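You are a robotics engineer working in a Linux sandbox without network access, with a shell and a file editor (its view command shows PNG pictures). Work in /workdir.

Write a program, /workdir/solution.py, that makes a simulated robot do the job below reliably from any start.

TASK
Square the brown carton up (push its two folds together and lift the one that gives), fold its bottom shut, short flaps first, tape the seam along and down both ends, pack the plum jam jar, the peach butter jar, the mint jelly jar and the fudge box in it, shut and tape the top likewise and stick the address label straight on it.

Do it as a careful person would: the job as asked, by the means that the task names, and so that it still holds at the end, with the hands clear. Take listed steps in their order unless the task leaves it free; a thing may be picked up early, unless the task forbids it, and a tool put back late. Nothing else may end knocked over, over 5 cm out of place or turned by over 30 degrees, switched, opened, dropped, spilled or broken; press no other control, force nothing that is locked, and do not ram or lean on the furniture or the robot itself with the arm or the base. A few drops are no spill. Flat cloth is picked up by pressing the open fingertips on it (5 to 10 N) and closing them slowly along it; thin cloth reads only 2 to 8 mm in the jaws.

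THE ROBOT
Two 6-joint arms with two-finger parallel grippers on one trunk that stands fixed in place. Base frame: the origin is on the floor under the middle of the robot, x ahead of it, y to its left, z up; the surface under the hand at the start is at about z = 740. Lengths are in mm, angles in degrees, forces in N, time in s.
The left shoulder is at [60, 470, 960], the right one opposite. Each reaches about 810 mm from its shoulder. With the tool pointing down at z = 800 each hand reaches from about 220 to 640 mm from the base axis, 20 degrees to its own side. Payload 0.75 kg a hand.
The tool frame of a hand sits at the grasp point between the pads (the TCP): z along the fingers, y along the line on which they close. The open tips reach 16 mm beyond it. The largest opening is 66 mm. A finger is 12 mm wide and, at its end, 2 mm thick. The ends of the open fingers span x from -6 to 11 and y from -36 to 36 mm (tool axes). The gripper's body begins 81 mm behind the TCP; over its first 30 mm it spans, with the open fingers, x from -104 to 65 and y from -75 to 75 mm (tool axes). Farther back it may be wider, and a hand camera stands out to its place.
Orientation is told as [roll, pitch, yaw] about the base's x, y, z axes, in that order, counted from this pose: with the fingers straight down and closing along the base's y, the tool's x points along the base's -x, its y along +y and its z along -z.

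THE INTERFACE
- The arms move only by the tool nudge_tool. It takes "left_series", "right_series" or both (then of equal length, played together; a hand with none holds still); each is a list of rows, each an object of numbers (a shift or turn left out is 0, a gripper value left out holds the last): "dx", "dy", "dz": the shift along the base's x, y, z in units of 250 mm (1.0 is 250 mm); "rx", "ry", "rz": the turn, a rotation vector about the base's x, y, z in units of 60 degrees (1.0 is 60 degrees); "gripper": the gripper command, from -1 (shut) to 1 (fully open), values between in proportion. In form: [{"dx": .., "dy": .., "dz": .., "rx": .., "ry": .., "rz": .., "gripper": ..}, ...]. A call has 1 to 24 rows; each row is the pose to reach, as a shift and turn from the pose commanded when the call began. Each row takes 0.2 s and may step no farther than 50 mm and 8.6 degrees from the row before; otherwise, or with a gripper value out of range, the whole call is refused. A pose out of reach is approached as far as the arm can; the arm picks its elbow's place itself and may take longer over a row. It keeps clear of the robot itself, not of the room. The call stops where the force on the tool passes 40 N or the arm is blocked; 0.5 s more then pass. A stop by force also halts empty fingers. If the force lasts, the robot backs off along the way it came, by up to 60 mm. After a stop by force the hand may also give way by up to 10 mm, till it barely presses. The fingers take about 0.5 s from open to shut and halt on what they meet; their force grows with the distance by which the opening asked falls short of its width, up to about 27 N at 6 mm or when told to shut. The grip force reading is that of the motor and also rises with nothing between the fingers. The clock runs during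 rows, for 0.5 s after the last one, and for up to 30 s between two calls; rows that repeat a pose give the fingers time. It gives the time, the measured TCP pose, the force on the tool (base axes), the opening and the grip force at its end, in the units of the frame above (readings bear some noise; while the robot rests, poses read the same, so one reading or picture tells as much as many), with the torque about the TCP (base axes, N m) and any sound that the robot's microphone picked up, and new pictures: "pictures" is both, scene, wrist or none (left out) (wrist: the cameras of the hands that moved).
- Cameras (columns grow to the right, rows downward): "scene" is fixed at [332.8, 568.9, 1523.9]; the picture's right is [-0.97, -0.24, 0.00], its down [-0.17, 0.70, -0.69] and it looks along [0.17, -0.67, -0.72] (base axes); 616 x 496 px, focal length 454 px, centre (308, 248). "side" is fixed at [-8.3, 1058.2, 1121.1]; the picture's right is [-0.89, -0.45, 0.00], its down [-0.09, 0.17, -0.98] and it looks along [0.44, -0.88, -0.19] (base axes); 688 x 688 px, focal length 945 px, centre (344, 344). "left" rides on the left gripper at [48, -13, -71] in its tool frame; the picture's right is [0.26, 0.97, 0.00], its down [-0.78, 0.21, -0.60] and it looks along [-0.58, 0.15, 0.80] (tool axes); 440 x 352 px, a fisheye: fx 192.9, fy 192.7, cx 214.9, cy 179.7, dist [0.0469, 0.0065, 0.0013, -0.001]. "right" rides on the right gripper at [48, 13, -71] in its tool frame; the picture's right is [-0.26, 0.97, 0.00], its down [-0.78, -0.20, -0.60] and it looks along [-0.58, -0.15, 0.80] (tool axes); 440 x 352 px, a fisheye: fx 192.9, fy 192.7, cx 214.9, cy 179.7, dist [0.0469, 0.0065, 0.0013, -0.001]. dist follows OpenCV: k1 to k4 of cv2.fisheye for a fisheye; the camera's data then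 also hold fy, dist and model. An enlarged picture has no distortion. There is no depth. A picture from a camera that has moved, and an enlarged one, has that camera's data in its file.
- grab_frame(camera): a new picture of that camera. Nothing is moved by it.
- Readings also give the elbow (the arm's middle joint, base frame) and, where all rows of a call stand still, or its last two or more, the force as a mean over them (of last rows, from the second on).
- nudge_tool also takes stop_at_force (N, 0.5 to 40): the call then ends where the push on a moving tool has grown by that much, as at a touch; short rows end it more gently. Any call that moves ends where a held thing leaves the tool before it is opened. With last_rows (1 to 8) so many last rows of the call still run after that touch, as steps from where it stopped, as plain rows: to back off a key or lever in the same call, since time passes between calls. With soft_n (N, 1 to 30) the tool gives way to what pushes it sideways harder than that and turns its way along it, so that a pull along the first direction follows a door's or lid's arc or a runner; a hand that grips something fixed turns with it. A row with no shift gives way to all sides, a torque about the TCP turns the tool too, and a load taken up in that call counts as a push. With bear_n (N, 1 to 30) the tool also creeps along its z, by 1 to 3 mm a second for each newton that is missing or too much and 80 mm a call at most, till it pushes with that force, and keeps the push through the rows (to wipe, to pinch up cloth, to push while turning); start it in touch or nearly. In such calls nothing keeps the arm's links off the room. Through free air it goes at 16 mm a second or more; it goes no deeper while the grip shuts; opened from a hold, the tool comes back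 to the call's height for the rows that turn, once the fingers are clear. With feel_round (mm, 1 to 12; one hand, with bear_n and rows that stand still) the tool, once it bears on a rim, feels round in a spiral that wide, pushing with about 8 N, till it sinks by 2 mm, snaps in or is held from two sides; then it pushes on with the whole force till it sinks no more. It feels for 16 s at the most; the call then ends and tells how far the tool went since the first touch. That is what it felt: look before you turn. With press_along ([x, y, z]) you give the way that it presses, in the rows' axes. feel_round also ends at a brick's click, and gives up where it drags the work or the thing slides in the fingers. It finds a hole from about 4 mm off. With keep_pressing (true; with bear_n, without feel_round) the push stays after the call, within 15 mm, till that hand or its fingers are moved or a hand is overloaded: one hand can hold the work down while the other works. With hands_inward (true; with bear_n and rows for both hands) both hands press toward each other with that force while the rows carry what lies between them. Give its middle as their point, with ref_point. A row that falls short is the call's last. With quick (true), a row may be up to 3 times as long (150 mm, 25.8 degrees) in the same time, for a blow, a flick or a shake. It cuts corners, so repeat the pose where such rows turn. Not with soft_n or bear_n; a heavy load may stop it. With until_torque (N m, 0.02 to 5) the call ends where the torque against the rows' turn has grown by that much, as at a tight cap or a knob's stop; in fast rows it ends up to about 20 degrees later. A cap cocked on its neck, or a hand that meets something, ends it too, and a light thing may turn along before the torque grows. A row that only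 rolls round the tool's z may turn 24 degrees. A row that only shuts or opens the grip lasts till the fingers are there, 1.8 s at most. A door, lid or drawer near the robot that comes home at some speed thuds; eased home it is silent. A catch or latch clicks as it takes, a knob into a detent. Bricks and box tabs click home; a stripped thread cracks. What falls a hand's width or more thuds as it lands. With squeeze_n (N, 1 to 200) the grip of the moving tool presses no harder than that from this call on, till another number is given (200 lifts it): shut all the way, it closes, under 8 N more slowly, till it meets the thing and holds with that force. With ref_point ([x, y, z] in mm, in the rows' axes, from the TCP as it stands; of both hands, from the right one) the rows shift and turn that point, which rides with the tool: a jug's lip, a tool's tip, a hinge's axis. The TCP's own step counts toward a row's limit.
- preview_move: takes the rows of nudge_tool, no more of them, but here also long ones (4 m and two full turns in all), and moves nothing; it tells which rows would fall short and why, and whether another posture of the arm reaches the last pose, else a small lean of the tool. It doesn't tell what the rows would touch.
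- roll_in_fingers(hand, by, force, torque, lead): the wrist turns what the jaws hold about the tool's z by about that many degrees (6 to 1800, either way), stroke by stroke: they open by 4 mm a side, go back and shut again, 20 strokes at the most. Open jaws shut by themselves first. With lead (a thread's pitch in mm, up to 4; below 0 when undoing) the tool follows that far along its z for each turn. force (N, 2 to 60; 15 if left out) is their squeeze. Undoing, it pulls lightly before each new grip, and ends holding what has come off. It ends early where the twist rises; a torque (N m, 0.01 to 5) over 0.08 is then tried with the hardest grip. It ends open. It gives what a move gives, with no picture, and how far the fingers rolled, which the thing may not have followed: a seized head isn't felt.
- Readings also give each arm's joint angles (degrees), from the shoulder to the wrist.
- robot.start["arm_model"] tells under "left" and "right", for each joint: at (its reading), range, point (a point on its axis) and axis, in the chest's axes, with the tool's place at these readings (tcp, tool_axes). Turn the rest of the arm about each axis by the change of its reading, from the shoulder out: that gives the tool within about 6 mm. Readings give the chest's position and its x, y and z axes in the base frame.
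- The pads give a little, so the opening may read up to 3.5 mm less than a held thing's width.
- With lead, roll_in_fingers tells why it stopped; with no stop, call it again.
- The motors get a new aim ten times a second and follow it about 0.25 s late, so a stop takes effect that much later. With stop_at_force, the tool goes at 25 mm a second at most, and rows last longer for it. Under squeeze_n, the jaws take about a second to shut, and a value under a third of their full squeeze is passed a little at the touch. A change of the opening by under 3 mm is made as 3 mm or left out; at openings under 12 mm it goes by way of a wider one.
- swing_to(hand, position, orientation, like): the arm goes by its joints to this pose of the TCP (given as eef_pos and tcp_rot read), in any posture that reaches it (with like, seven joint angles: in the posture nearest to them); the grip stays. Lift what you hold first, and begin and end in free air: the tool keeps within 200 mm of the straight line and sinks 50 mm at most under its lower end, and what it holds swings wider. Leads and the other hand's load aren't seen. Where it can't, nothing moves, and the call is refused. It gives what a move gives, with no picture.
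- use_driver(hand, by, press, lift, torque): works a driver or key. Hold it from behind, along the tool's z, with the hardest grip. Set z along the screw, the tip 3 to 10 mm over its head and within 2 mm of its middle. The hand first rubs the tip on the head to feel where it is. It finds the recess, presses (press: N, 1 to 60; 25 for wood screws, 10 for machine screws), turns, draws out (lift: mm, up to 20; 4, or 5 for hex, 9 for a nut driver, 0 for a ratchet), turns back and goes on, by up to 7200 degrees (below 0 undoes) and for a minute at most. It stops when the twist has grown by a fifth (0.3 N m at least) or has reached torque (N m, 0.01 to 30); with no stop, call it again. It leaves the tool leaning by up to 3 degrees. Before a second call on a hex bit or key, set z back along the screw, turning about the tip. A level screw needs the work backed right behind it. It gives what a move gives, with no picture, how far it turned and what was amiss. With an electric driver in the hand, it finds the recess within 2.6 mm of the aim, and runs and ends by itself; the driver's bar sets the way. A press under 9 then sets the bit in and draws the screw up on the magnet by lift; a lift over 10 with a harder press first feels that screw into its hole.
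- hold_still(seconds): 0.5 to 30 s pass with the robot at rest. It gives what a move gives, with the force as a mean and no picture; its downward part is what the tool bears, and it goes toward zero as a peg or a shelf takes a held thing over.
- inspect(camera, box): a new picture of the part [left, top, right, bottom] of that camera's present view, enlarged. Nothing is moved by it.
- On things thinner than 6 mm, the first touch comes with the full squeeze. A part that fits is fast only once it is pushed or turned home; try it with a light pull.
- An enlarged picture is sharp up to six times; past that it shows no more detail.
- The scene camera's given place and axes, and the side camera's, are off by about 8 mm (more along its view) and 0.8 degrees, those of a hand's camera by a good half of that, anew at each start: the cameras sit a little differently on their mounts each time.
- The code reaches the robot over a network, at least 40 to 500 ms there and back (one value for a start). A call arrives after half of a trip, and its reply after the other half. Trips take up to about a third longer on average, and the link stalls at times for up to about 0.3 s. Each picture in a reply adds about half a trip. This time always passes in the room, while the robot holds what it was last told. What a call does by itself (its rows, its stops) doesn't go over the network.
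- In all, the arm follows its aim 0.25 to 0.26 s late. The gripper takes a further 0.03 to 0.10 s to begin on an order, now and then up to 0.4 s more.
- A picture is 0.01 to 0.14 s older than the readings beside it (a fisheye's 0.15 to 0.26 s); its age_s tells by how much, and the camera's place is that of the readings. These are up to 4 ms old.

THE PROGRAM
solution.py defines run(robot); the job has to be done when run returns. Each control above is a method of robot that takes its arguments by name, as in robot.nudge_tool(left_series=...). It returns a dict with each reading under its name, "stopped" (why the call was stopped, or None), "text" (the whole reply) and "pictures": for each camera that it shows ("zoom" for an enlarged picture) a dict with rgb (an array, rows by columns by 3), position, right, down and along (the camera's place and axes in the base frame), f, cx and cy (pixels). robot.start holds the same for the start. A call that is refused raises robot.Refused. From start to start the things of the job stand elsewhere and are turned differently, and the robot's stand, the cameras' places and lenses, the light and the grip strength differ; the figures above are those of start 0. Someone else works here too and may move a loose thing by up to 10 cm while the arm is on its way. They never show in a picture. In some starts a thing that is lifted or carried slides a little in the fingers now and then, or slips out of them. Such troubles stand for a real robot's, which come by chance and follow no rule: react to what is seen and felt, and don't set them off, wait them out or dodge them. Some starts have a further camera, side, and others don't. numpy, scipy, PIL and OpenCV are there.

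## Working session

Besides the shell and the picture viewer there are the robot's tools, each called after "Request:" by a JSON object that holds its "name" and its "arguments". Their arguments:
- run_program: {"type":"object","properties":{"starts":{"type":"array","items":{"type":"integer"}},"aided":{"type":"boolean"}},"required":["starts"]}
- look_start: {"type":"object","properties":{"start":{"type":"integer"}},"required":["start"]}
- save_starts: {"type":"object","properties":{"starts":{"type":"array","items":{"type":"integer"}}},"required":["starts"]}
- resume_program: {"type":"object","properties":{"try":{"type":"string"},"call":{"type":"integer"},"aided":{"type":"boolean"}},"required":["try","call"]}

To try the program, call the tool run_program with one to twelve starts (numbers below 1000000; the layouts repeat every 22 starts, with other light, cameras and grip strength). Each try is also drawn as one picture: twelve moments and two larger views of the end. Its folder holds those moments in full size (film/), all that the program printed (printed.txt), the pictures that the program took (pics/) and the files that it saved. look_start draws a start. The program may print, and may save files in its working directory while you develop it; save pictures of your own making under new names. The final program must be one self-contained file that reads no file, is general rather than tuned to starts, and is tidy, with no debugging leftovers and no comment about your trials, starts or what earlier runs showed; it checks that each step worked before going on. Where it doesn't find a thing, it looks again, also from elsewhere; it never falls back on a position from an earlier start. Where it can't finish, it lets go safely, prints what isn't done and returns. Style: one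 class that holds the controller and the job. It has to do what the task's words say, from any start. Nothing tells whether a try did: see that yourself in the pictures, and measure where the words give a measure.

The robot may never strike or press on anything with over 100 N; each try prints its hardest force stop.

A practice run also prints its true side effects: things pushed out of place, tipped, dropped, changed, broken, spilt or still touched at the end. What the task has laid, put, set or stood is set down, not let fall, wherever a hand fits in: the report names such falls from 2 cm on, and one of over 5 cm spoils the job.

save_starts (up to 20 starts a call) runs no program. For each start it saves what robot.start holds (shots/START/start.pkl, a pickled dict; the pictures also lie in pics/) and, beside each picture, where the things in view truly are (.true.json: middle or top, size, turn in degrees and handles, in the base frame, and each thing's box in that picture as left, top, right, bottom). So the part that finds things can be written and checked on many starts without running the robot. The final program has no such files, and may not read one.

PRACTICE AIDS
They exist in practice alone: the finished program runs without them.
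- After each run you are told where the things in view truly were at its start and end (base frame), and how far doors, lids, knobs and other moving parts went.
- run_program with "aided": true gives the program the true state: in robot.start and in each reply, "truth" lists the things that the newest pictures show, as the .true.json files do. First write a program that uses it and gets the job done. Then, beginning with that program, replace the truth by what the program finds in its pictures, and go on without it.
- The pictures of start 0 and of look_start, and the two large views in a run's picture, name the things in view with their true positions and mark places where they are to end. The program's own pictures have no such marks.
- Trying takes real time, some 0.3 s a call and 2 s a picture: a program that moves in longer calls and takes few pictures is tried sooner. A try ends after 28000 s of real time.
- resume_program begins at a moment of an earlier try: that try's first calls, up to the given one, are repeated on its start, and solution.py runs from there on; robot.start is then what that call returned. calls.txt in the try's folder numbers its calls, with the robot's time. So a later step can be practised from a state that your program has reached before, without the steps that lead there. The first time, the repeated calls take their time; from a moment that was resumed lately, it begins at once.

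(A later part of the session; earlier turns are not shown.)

```bash
cd /workdir && ls && wc -l src/* exp/*
```

```text
data
exp
lib.py
mk
old
pics
pv
runs
shots
solution.py
src
start0
tools
view
  125 src/a_geometry.py
  141 src/b_control.py
   86 src/c_calibrate.py
   22 exp/cal.py
   30 exp/common.py
   68 exp/dev.py
   24 exp/e1.py
   17 exp/e10.py
   14 exp/e11.py
   22 exp/e12.py
   20 exp/e13.py
   37 exp/e14.py
   18 exp/e15.py
   13 exp/e16.py
   14 exp/e17.py
   20 exp/e18.py
   18 exp/e19.py
   16 exp/e2.py
   40 exp/e20.py
   25 exp/e21.py
   31 exp/e22.py
   19 exp/e23.py
   23 exp/e3.py
   14 exp/e4.py
   26 exp/e5.py
   19 exp/e6.py
   30 exp/e7.py
   20 exp/e8.py
   34 exp/e9.py
    9 exp/tour.py
  995 total
```

```bash
cd /workdir && cat src/a_geometry.py src/b_control.py
```

```text
"""Builds a flat carton up, packs it, tapes it shut and labels it.

Lengths are in mm and angles in degrees. A pose is a pair (position, rotation matrix) in the
base frame; a waypoint may add the opening of the jaws as a third item.
"""
import math

import cv2
import numpy as np
from scipy.optimize import least_squares
from scipy.spatial.transform import Rotation


def vec(*values):
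    return np.array(values, float)


X, Y, Z = np.eye(3)
DOWN = np.diag([-1., 1., -1.])
SIGN = {'left': 1, 'right': -1}
SHOULDER = {'left': vec(60, 470, 960), 'right': vec(60, -470, 960)}
UPPER_ARM, FOREARM, HAND, FINGERTIP = 305.9, 300., 199.7, 16.
JOINT_LOW = vec(-175, -104, 2, -175, -105, -175)
JOINT_HIGH = vec(175, 70, 178, 175, 126, 175)
# Friction and sag leave each joint within this band round its command.
PLAY_LOW = vec(-.17, .15, .05, -.3, -.3, -.3)
PLAY_HIGH = vec(.17, 2.2, 1., .25, .3, .3)
TABLE = 740.


def unit(v):
    v = np.asarray(v, float)
    return v / np.linalg.norm(v, axis=-1, keepdims=True)


def cos_sin(angle):
    return math.cos(math.radians(angle)), math.sin(math.radians(angle))


def bearing(v):
    return math.degrees(math.atan2(v[1], v[0]))


def wrap(angle, period=360):
    return (angle + period / 2) % period - period / 2


def rx(angle):
    c, s = cos_sin(angle)
    return np.array([[1, 0, 0], [0, c, -s], [0, s, c]])


def ry(angle):
    c, s = cos_sin(angle)
    return np.array([[c, 0, s], [0, 1, 0], [-s, 0, c]])


def rz(angle):
    c, s = cos_sin(angle)
    return np.array([[c, -s, 0], [s, c, 0], [0, 0, 1]])


def from_rotvec(v):
    return Rotation.from_rotvec(v, degrees=True).as_matrix()


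def to_rotvec(rot):
    return Rotation.from_matrix(rot).as_rotvec(degrees=True)


def blend(a, b, t):
    return a[0] + (b[0] - a[0]) * t, from_rotvec(to_rotvec(b[1] @ a[1].T) * t) @ a[1]


def apart(a, b):
    """Distance and angle between two poses."""
    return np.linalg.norm(a[0] - b[0]), np.linalg.norm(to_rotvec(a[1] @ b[1].T))


def hand(heading, pitch=90, roll=0):
    """Fingers pointing along `heading`, `pitch` below level, rolled about their own axis.

    Unrolled, the jaws close on a level line and the camera hangs on the near, lower side.
    """
    return rz(heading) @ ry(pitch - 90) @ DOWN @ rz(roll)


def tips_at(point, rot, *opening):
    return (point - rot[:, 2] * FINGERTIP, rot) + opening


def forward(side, q):
    k = -SIGN[side]
    waist = rz(k * q[0])
    elbow = SHOULDER[side] + waist @ ry(q[1] - 78.79) @ X * UPPER_ARM
    forearm = waist @ ry(q[1] + q[2] - 90)
    end = forearm @ rx(k * q[3]) @ ry(q[4]) @ rx(k * q[5])
    rot = np.c_[-end[:, 2], end[:, 1], end[:, 0]]
    return elbow + forearm[:, 0] * FOREARM + rot[:, 2] * HAND, rot


def inverse(side, point, rot):
    """Joint angles for both postures of the wrist; a wrist out of reach is drawn in."""
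    k = -SIGN[side]
    wrist = point - rot[:, 2] * HAND - SHOULDER[side]
    d = min(np.linalg.norm(wrist), UPPER_ARM + FOREARM - 1)
    rise = math.degrees(math.atan2(wrist[2], math.hypot(wrist[0], wrist[1])))
    up = math.degrees(math.acos((UPPER_ARM**2 + d * d - FOREARM**2) / (2 * UPPER_ARM * d)))
    down = math.degrees(math.acos((FOREARM**2 + d * d - UPPER_ARM**2) / (2 * FOREARM * d)))
    arm = [k * bearing(wrist), 78.79 - rise - up, 11.21 + up + down]
    m = (rz(bearing(wrist)) @ ry(down - rise)).T @ np.c_[rot[:, 2], rot[:, 1], -rot[:, 0]]
    bend = math.degrees(math.acos(np.clip(m[0, 0], -1, 1)))
    first, last = bearing((-m[2, 0], m[1, 0])), bearing((m[0, 2], m[0, 1]))
    return [vec(*arm, k * first, bend, k * last),
            vec(*arm, k * wrap(first + 180), -bend, k * wrap(last + 180))]


def joint_room(q):
    return min((q - JOINT_LOW).min(), (JOINT_HIGH - q).min())


def reach(side, point, rot):
    return np.linalg.norm(point - rot[:, 2] * HAND - SHOULDER[side])


class CartonPacker:
    """Controls both arms and does the job with them."""

    def __init__(self, robot):
        self.robot = robot
        self.reply = robot.start
        # Per arm: 6 joint offsets, 3 shoulder shifts, 3 camera shifts, 3 camera turns.
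        self.errors = {side: np.zeros(15) for side in SIGN}
        self.trim = {side: np.zeros(6) for side in SIGN}
        self.play = {side: (PLAY_LOW + PLAY_HIGH) / 2 for side in SIGN}
        self.aim = {side: self.joints(side) for side in SIGN}

    # ------------------------------------------------------------------ arms

    def joints(self, side):
        return np.delete(vec(*self.reply[side + '_joint angles']), 2)

    def true_pose(self, side, q):
        point, rot = forward(side, q + self.errors[side][:6])
        return point + self.errors[side][6:9], rot

    def pose(self, side):
        return self.true_pose(side, self.joints(side))

    def goal(self, side):
        return self.true_pose(side, self.aim[side])

    def opening(self, side):
        return self.reply[side + '_opening']

    def force(self, side):
        return vec(*self.reply[side + '_contact_force'])

    def torque(self, side):
        return vec(*self.reply[side + '_wrist_torque'])

    def postures(self, side, pose):
        error = self.errors[side]
        return [q - error[:6] for q in inverse(side, pose[0] - error[6:9], pose[1])]

    def nearest(self, side, pose, q):
        return min(self.postures(side, pose), key=lambda other: np.abs(other - q).sum())

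    def command(self, side, q, play):
        return forward(side, q - play - self.trim[side])

    def plan_rows(self, paths, speed, turn):
        """Cuts straight paths into rows of (joints, play, command, opening) for each hand."""
        state = {s: (self.aim[s], self.play[s], self.command(s, self.aim[s], self.play[s]))
                 for s in paths}
        begin = {s: self.goal(s) for s in paths}
        rows = []
        for waypoints in zip(*paths.values()):
            ends = dict(zip(paths, waypoints))
            spans = [apart(ends[s], begin[s]) for s in paths]
            count = math.ceil(max(max(d / speed, a / turn) for d, a in spans) * 5 - .01) or 1
            for i in range(1, count + 1):
                after = {}
                for s in paths:
                    q = self.nearest(s, blend(begin[s], ends[s], i / count), state[s][0])
                    play = np.clip(state[s][1] - 15 * (q - state[s][0]), PLAY_LOW, PLAY_HIGH)
                    after[s] = q, play, self.command(s, q, play)
                spans = [apart(after[s][2], state[s][2]) for s in paths]
                parts = math.ceil(max(max(d / 48, a / 8.2) for d, a in spans)) or 1
                for j in range(1, parts + 1):
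                    rows.append({s: (*after[s][:2], blend(state[s][2], after[s][2], j / parts),
                                     ends[s][2:]) for s in paths})
                state = after
            begin = ends
        return rows

    def move(self, speed=150., turn=35., hold=0, options=None, **paths):
        """Moves one hand or both through waypoints; False if the robot stopped on the way."""
        rows = self.plan_rows(paths, speed, turn)
        rows += rows[-1:] * hold
        for first in range(0, len(rows), 24):
            chunk, series = rows[first:first + 24], {}
            for s in paths:
                origin, axes = self.command(s, self.aim[s], self.play[s])
                series[s + '_series'] = []
                for _, _, (point, rot), opening in (row[s] for row in chunk):
                    values = np.r_[(point - origin) / 250, to_rotvec(rot @ axes.T) / 60,
                                   np.clip(np.divide(opening, 33) - 1, -1, 1)]
                    names = 'dx', 'dy', 'dz', 'rx', 'ry', 'rz', 'gripper'
                    series[s + '_series'].append(dict(zip(names, values.tolist())))
            self.reply = self.robot.nudge_tool(**series, **(options or {}))
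            if self.reply['stopped']:
                self.restart_from_readings()
                return False
            for s in paths:
                self.aim[s], self.play[s] = chunk[-1][s][:2]
        return True

    def restart_from_readings(self):
        """After a stop the robot's commands are where its hands stand."""
        for side in SIGN:
            self.aim[side] = self.joints(side)
            self.play[side] = np.clip(0, PLAY_LOW, PLAY_HIGH)

    def go(self, side, *waypoints, **how):
        return self.move(**{side: waypoints}, **how)

    def shifted(self, side, shift, *opening):
        point, rot = self.goal(side)
        return (point + shift, rot) + opening

    def shift(self, side, shift, *opening, **how):
        return self.go(side, self.shifted(side, shift, *opening), **how)

    def grip(self, side, opening, **options):
        return self.go(side, self.shifted(side, 0, opening), hold=2, options=options)

    def settle(self, *sides, within=1.5):
        """In free air: takes out what the soft joints have left of the last move."""
        goals = {s: [self.goal(s)] for s in sides}
        for _ in range(2):
            off = {s: goals[s] for s in sides if apart(self.pose(s), goals[s][0])[0] > within}
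            if not off:
                return
            for s in off:
                self.trim[s] = self.trim[s] + self.joints(s) - self.aim[s]
                self.aim[s] = self.joints(s)
            self.move(**off)

    def swing_joints(self, side, q):
        point, rot = forward(side, q)
        angles = Rotation.from_matrix(rot @ DOWN).as_euler('xyz', degrees=True)
        self.reply = self.robot.swing_to(hand=side, position=point.tolist(),
                                         orientation=angles.tolist(),
                                         like=np.insert(q, 2, 0).tolist())
        if self.reply['stopped']:
            self.restart_from_readings()
            return False
        self.aim[side] = self.joints(side)
        self.play[side] = np.clip(self.aim[side] - q, PLAY_LOW, PLAY_HIGH)
        self.trim[side] = self.aim[side] - q - self.play[side]
        return True

    def swing(self, side, pose, posture=0):
        return self.swing_joints(side, self.postures(side, pose)[posture])
```

```bash
cd /workdir && cat src/c_calibrate.py exp/dev.py exp/tour.py exp/e22.py exp/e23.py mk pv
```

```text
    # ------------------------------------------------------------------ cameras

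    def look(self, side):
        """A picture from a hand's camera, with the joint angles it was taken at."""
        self.reply = self.robot.hold_still(seconds=.5)
        view = dict(self.robot.grab_frame(camera=side)['pictures'][side])
        view['side'], view['joints'] = side, self.joints(side)
        point, rot = forward(side, view['joints'])
        view['mount'] = (rot.T @ (view['position'] - point),
                         rot.T @ np.c_[view['right'], view['down'], view['along']])
        return self.place_camera(view)

    def place_camera(self, view):
        error = self.errors[view['side']]
        point, rot = self.true_pose(view['side'], view['joints'])
        view['eye'] = point + rot @ (view['mount'][0] + error[9:12])
        view['axes'] = rot @ from_rotvec(error[12:]) @ view['mount'][1]
        return view

    @staticmethod
    def lens(view, angle):
        """Picture radius, in focal lengths, of a ray `angle` radians off the fisheye's axis."""
        return angle * np.polyval([*view['dist'][::-1], 1], angle * angle)

    def rays(self, view, pixels):
        """Directions, in the camera's axes, that these pixels look along."""
        flat = (np.asarray(pixels, float) - (view['cx'], view['cy'])) / (view['f'], view['fy'])
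        radius = np.linalg.norm(flat, axis=-1, keepdims=True) + 1e-9
        angles = np.linspace(0, 1.6, 800)
        angle = np.interp(radius, self.lens(view, angles), angles)
        return np.concatenate([flat / radius * np.sin(angle), np.cos(angle)], -1)

    def project(self, view, points):
        local = (points - view['eye']) @ view['axes']
        radius = np.linalg.norm(local[..., :2], axis=-1, keepdims=True) + 1e-9
        scale = self.lens(view, np.arctan2(radius, local[..., 2:])) / radius
        return local[..., :2] * scale * (view['f'], view['fy']) + (view['cx'], view['cy'])

    def match_features(self, views):
        """Rays to the same spots from pairs of views: (view, view, ray, ray), as arrays."""
        sift = cv2.SIFT_create(700, contrastThreshold=.015, enable_precise_upscale=True)
        found = []
        for view in views:
            points, marks = sift.detectAndCompute(
                cv2.cvtColor(view['rgb'], cv2.COLOR_RGB2GRAY), None)
            small = [i for i, point in enumerate(points) if point.size < 12]
            marks = np.sqrt(marks[small] / marks[small].sum(1, keepdims=True))
            found.append((self.rays(view, [points[i].pt for i in small]), marks))
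        matches = []
        for i, (rays_i, marks_i) in enumerate(found):
            for j, (rays_j, marks_j) in enumerate(found[:i]):
                unlike = 1 - marks_i @ marks_j.T
                best = unlike.argmin(1)
                least, second = np.partition(unlike, 1, axis=1)[:, :2].T
                on_fingers = np.linalg.norm(rays_i - rays_j[best], axis=1) < .02
                good = ((least < .55 * second) & ~on_fingers
                        & (unlike.argmin(0)[best] == np.arange(len(best))))
                matches += [(i, j, rays_i[k], rays_j[best[k]]) for k in np.flatnonzero(good)]
        return [np.array(column) for column in zip(*matches)]

    def calibrate(self, views):
        """Finds the errors of joints and camera mounts with which all views agree."""
        first, second, rays_a, rays_b = self.match_features(views)
        spread = np.tile(vec(1, .4, .4, 3, 2, 3, 2, 2, 1, 4, 4, 4, .3, .3, .3), 2)

        def misses(x):
            self.errors = {'left': x[:15].copy(), 'right': x[15:].copy()}
            eyes = np.array([self.place_camera(view)['eye'] for view in views])
            axes = np.array([view['axes'] for view in views])
            a = np.einsum('nij,nj->ni', axes[first], rays_a)
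            b = np.einsum('nij,nj->ni', axes[second], rays_b)
            base = unit(eyes[second] - eyes[first])
            across_a, across_b = np.cross(base, a), np.cross(base, b)
            size = np.sqrt((across_a**2 + across_b**2).sum(1) + .01)
            return (across_a * b).sum(1) / size * views[0]['f']

        x = np.zeros(30)
        for gate, scale in ((25, 5), (6, 1.5), (2, .5)):
            kept = np.abs(misses(x)) < gate

            def residuals(x):
                soft = np.sqrt(np.log1p((misses(x)[kept] / scale)**2))
                return np.r_[np.copysign(soft, misses(x)[kept]) * .5, x / spread]
            x = least_squares(residuals, x, x_scale=spread, ftol=1e-4).x
        return np.count_nonzero(np.abs(misses(x)) < 1)


import pickle, base64, json, time, zlib
np.set_printoptions(precision=1, suppress=True, linewidth=170)
V=vec; K=tuple(SIGN.items())
class Dev(CartonPacker):
    def __init__(self, robot):
        if 'left_eef_pos' not in robot.start: robot.start.update(robot.hold_still(seconds=.5))
        super().__init__(robot); self.truth={}; self.fresh={}; self.note(robot.start)
        if ST: self.__dict__.update(pickle.loads(zlib.decompress(base64.b64decode(ST))))
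    def state(self, tag):
        d={k:v for k,v in self.__dict__.items() if k not in ('robot','reply','truth','fresh','views')}
        with open('state.txt','a') as f: f.write(json.dumps([tag,self.reply['time'],base64.b64encode(zlib.compress(pickle.dumps(d))).decode()])+'\n')
    def note(self, r):
        t=r.get('truth') or []
        if isinstance(t,dict): t=t['things']
        self.fresh={x['name']:x for x in t}; self.truth.update(self.fresh)
    def plan_rows(self, paths, speed, turn):
        for s in paths:
            m=max(reach(s,*w[:2]) for w in paths[s])
            if m>604: print('  ! far',s,round(m))
        rows=super().plan_rows(paths,speed,turn)
        for s in paths:
            q=min((r[s][0] for r in rows),key=joint_room)
            if joint_room(q)<1: print('  ! limit',s,q)
            if min(abs(r[s][0][4]) for r in rows)<8: print('  ! singular',s)
        return rows
    def move(self,*a,**k):
        ok=super().move(*a,**k)
        extra=[l[:150] for l in self.reply['text'].split('\n') if not l.startswith(('left_','right_','time','chest')) and 'joints allow' not in l]
        if extra: print('  !',extra)
        return ok
    def show(self, tag='', sides=('left','right')):
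        o=[str(tag)]
        for s in sides:
            p=self.pose(s)[0]; o.append('%s %s e%s F%s o%.1f'%(s[0],np.round(p).astype(int),np.round(p-self.goal(s)[0]).astype(int),np.round(self.force(s)).astype(int),self.opening(s)))
        print(' '.join(' '.join(o).split()))
    def zoom(self, cam, p, half):
        c=CAMS[cam]; d=np.asarray(p,float)-c['position']; z=d@c['along']
        u=c['cx']+c['f']*(d@c['right'])/z; v=c['cy']+c['f']*(d@c['down'])/z; h=c['f']*half/z; H,W=2*c['cy'],2*c['cx']; hw=h*W/H
        r=self.robot.inspect(camera=cam,box=[int(max(0,u-hw)),int(max(0,v-h)),int(min(W,u+hw)),int(min(H,v+h))]); self.note(r); return r
    def snap(self, cam):
        r=self.robot.grab_frame(camera=cam); self.note(r); return r
    def joints_truth(self, tag=''):
        t=self.fresh; c=t.get('brown carton')
        print(tag,'C',c and (c['centre'],c['yaw'],c['tilt']),' '.join('%s=%g'%(''.join(w[0] for w in n.split()[2:]),x['now']) for n,x in sorted(t.items()) if 'now' in x))
def load(s,p,R,kg=.45):
    q=inverse(s,p,R)[0]; el=rz(-SIGN[s]*q[0])@ry(q[1]-78.79)@X*UPPER_ARM; w=p-R[:,2]*HAND-SHOULDER[s]; r=unit(w*V(1,1,0))
    return 9.81*(2.29*el@r+1.417*(w-el)@r+100*R[:,2]@r+kg*(p-SHOULDER[s])@r)/1000
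def chk(tag,s,poses,kg=0,n=6):
    ps=[poses[0][:2]]+[blend(a,b,(i+1)/n) for a,b in zip(poses,poses[1:]) for i in range(n)]; o=[]
    for q in inverse(s,*ps[0]):
        qs=[q]
        for p in ps[1:]: qs.append(min((x+360*np.round((qs[-1]-x)/360) for x in inverse(s,*p)),key=lambda x:np.abs(x-qs[-1]).sum()))
        o.append('room %d bend %d'%(min(map(joint_room,qs)),min(abs(q[4]) for q in qs)))
    print(tag,s,'reach %d load %.1f'%(max(reach(s,*p) for p in ps),max(load(s,*p,kg) for p in ps)),'| A',o[0],'| B',o[1])
RG=rz(180)@DOWN; ROLLER=V(234,-35,0)
def gunR(al,az=0): return rz(az)@ry(al)@rx(90)
def gun_truth(b,G0):
    t=b.fresh.get('red tape gun')
    if not t: return None
    H=V(*t['handles'][0]); d=V(*t['centre'])-H
    def f(x):
        G=Rotation.from_rotvec(x).as_matrix()@G0
        return np.r_[G@V(94.3,17.2,0)-d,(math.degrees(math.acos(G[2,2]))-t['tilt'])*1.5,x*.5]
    r=least_squares(f,V(.01,.01,.01)); return H,Rotation.from_rotvec(r.x).as_matrix()@G0
def work_truth(b,az):
    t=b.fresh['brown carton']; C=V(*t['centre'])+rz(t['yaw']+90)@V(74.5,0,50); a=wrap(t['yaw']-az,180)+az
    return C,rz(a),a
TOUR=[[50,-15,125,-45,40,-115],[75,25,75,-65,100,-120],[45,15,70,-15,45,-160],[25,-15,130,60,20,-160],[50,-25,140,-45,20,-40],[60,-20,155,-130,55,-15],[60,25,65,-30,90,-15],[35,0,80,-10,80,35],[55,35,35,-15,100,50],[25,35,40,50,95,40],[-5,20,60,30,110,-20],[-35,-35,150,85,80,40],[0,-15,105,0,70,0]]
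def run(robot):
    b=Dev(robot); log=[]
    for s in SIGN: b.swing_joints(s,V(*TOUR[-1]))
    for s in SIGN:
        for q in TOUR:
            b.swing_joints(s,V(*q)); b.reply=robot.hold_still(seconds=.5); r=b.snap(s); log.append(dict(s=s,q=b.joints(s),pic=r['pictures'][s],keys=list(r)))
    b.snap('scene'); pass
    pickle.dump(dict(views=log,truth=b.truth),open('tour.pkl','wb'))
C=V(444.8,1.2,911); AZ=-17; W=rz(AZ); GR=V(46,-4,-11); PV=[0.]
def P(x,z,al,tw=0,y=0):
    G=gunR(al,AZ); return C+W@V(x,y-PV[0],z)+G@(GR-ROLLER),gunR(al+tw,AZ)@RG
def run(robot):
    b=Dev(robot); log=[]
    def step(*L,v=25,see=None,cam=()):
        b.go('right',*[P(*l) for l in L],speed=v,turn=15); x,z,al=L[-1][:3]; s=''; r=None
        if see:
            b.zoom(see,C+W@V(x,0,0),110); g=gun_truth(b,gunR(al,AZ))
            if g:
                p,R=b.pose('right'); gr=g[1].T@(p-g[0]); GR[0]=gr[0]; GR[2]=gr[2]; r=W.T@(g[0]+g[1]@ROLLER-C); a=to_rotvec(g[1].T@R@RG.T); PV[0]=-a[1]*3.2
                s='true %s a%.0f gr%s %s c%s'%(np.round(r),math.degrees(math.asin(-g[1][2,0])),np.round(gr),np.round(a),b.fresh['brown carton']['centre'][:2])
                for c in cam: log.append((b.look(c),g))
        print(np.round(L[-1]).astype(int),'t%.2f'%(b.torque('right')@W[:,1]),'e',np.round(W.T@(b.pose('right')[0]-b.goal('right')[0])),'F%.0f'%b.force('right')[2],s); return r
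    def untrim():
        b.aim['right']=b.aim['right']-b.trim['right']; b.trim['right']=np.zeros(6)
    step((135,-45,84),v=60); b.settle('right')
    step((116,-45,84),(110,-45,84,22)); step((110,-8,84,22),see='scene'); step((116,-8,84,0),see='scene')
    step((116,24,86),(90,24,88),see='scene'); b.state('hop')
    step((82,4,88),see='scene'); step((72,-6,88),see='scene'); untrim(); r=step((55,2,88),see='scene')
    if r[2]<8: return
    b.state('top')
    lp=b.goal('left'); b.go('left',(lp[0]+V(0,0,50),lp[1]),(lp[0]+W@V(0,68,50),lp[1]),(lp[0]+W@V(0,68,0),lp[1]),speed=50); b.show('moved')
    step((-20,-2,86),v=40,see='scene'); step((-75,-4,84),see='side'); b.state('edge')
    step((-100,-4,82),see='side'); step((-128,-2,78),see='side'); step((-128,-14,40,0)); b.settle('right'); step((-128,-14,40,0),see='side'); step((-112,-14,40),(-108,-14,40,-20),see='side'); step((-108,-50,40,-20),see='side')
    b.state('down')
    for al,tw in ((47,-20),(54,-20),(60,-20)):
        step((-108,-50,al,tw),see='side')
        if 'snap' in b.reply['text']: break
    step((-125,-50,48),(-150,-50,48),(-150,50,48),v=60); b.shift('left',V(0,0,70)); b.shift('left',V(30,100,0)); step((0,120,45),v=100)
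    b.state('cut'); b.zoom('scene',C,150); b.zoom('side',C,150); b.joints_truth(); pickle.dump(log,open('log.pkl','wb'))
C=V(445.5,3,911); AZ=-17; W=rz(AZ); GR=V(34,0,-8)
H=V(397,-290,769); G=rz(6)
def roll(r,up=0,yaw=0):
    c,n=cos_sin(r); M=rz(yaw)@G@rx(r); return H+V(0,0,29*c+48*n-29+up)+M@GR,M@RG
def flip(k,c,az,a,tilt,y=76,r0=0,d=1):
    return tips_at(c+rz(az)@V(0,k*y,0),hand(az-k*90,tilt,r0+k*d*a))
def way(k,r0,d,sq=66):
    c0=C-V(0,0,65); c1=V(430,0,808); hi=V(435,0,935)
    return [flip(k,c0,AZ,0,20,110,r0,d),flip(k,c0,AZ,0,20,sq,r0,d),flip(k,hi,AZ,0,10,sq,r0,d)]+[flip(k,hi,AZ-a/30,a,10*abs(cos_sin(a)[0])**3,sq,r0,d) for a in range(15,181,15)]+[flip(k,c1+V(0,0,15),-23,180,25,sq,r0,d),flip(k,c1-V(0,0,4),-23,180,25,sq,r0,d)]
def run(robot):
    b=Dev(robot); b.swing('left',(V(380,330,1080),DOWN))
    b.go('right',roll(90,300,-25),roll(90,200,-25),roll(75,90,-10),roll(55,30),turn=20); b.settle('right'); b.go('right',*[roll(r) for r in (40,30,20,10)],turn=20,speed=40); b.show()
    b.grip('right',60); b.shift('right',-130*b.goal('right')[1][:,2]); b.snap('scene'); print(b.fresh['red tape gun']); b.state('back')
    ws={s:way(k,0,-1) for s,k in K}
    for s,k in K:
        p,R=ws[s][0]; b.swing(s,(p+V(0,0,80),R)); b.go(s,(p,R,66)); b.settle(s)
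    def mv(i,j,**k): b.move(**{s:ws[s][i:j] for s in SIGN},**k); b.show(j); b.zoom('scene',V(440,0,870),220); b.joints_truth()
    mv(1,2,speed=30); mv(2,3,speed=60); mv(3,9); mv(9,15); mv(15,17,speed=50)
    b.move(**{s:[b.shifted(s,rz(-23)@V(0,k*60,0)),b.shifted(s,rz(-23)@V(0,k*90,120))] for s,k in K}); b.zoom('scene',V(440,0,870),220); b.joints_truth(); b.state('up')
#!/bin/bash
# usage: ./mk exp/file.py [start [run tag]]   (prints the call number to resume from)
cd /workdir; cat src/[a-y]_*.py > solution.py
python3 - "$2" "$3" "$4" >> solution.py <<'P'
import json,sys,glob
s=sys.argv[1]
if s: print('\nCAMS={k:{a:(np.array(b) if isinstance(b,list) else b) for a,b in v.items()} for k,v in',{c:json.load(open(f'/workdir/shots/{s}/pics/000_{c}.json')) for c in('scene','side') if glob.glob(f'/workdir/shots/{s}/pics/000_{c}.json')},'.items()}')
st=None
if sys.argv[2]:
    d=[x for x in glob.glob('/workdir/runs/%03d*'%int(sys.argv[2]))]
    d=[x for x in d if x.endswith('start'+s) or x.endswith('_'+s)][0] if len(d)>1 else d[0]
    tag,t,st=[x for x in map(json.loads,open(d+'/state.txt')) if str(x[0])==sys.argv[3]][-1]
    n=[l.split()[0] for l in open(d+'/calls.txt') if l.split()[0].isdigit() and float(l.split()[1])<=t+.051][-1]
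    print('resume',d,n,file=sys.stderr)
if isinstance(st,dict):
    import pickle,zlib,base64,numpy as np
    st=base64.b64encode(zlib.compress(pickle.dumps(dict(errors=pickle.load(open('/workdir/data/errors.pkl','rb'))[int(s)],aim={k:np.array(v[:6]) for k,v in st.items()},play={k:np.array(v[6:]) for k,v in st.items()})))).decode()
print('ST=',repr(st))
P
cat exp/dev.py $1 >> solution.py
python3 -c "import ast;ast.parse(open('/workdir/solution.py').read())"
#!/bin/bash
# usage: ./pv run cols width [first last]: montage of the run's pictures to view/a.jpg
d=$(ls -d runs/$(printf %03d $1)*); f=$(ls $d/pics/*.png | grep -v /000_ | sed -n "${4:-1},${5:-99}p")
python3 tools/mont.py view/a.jpg $2 $3 $f
```

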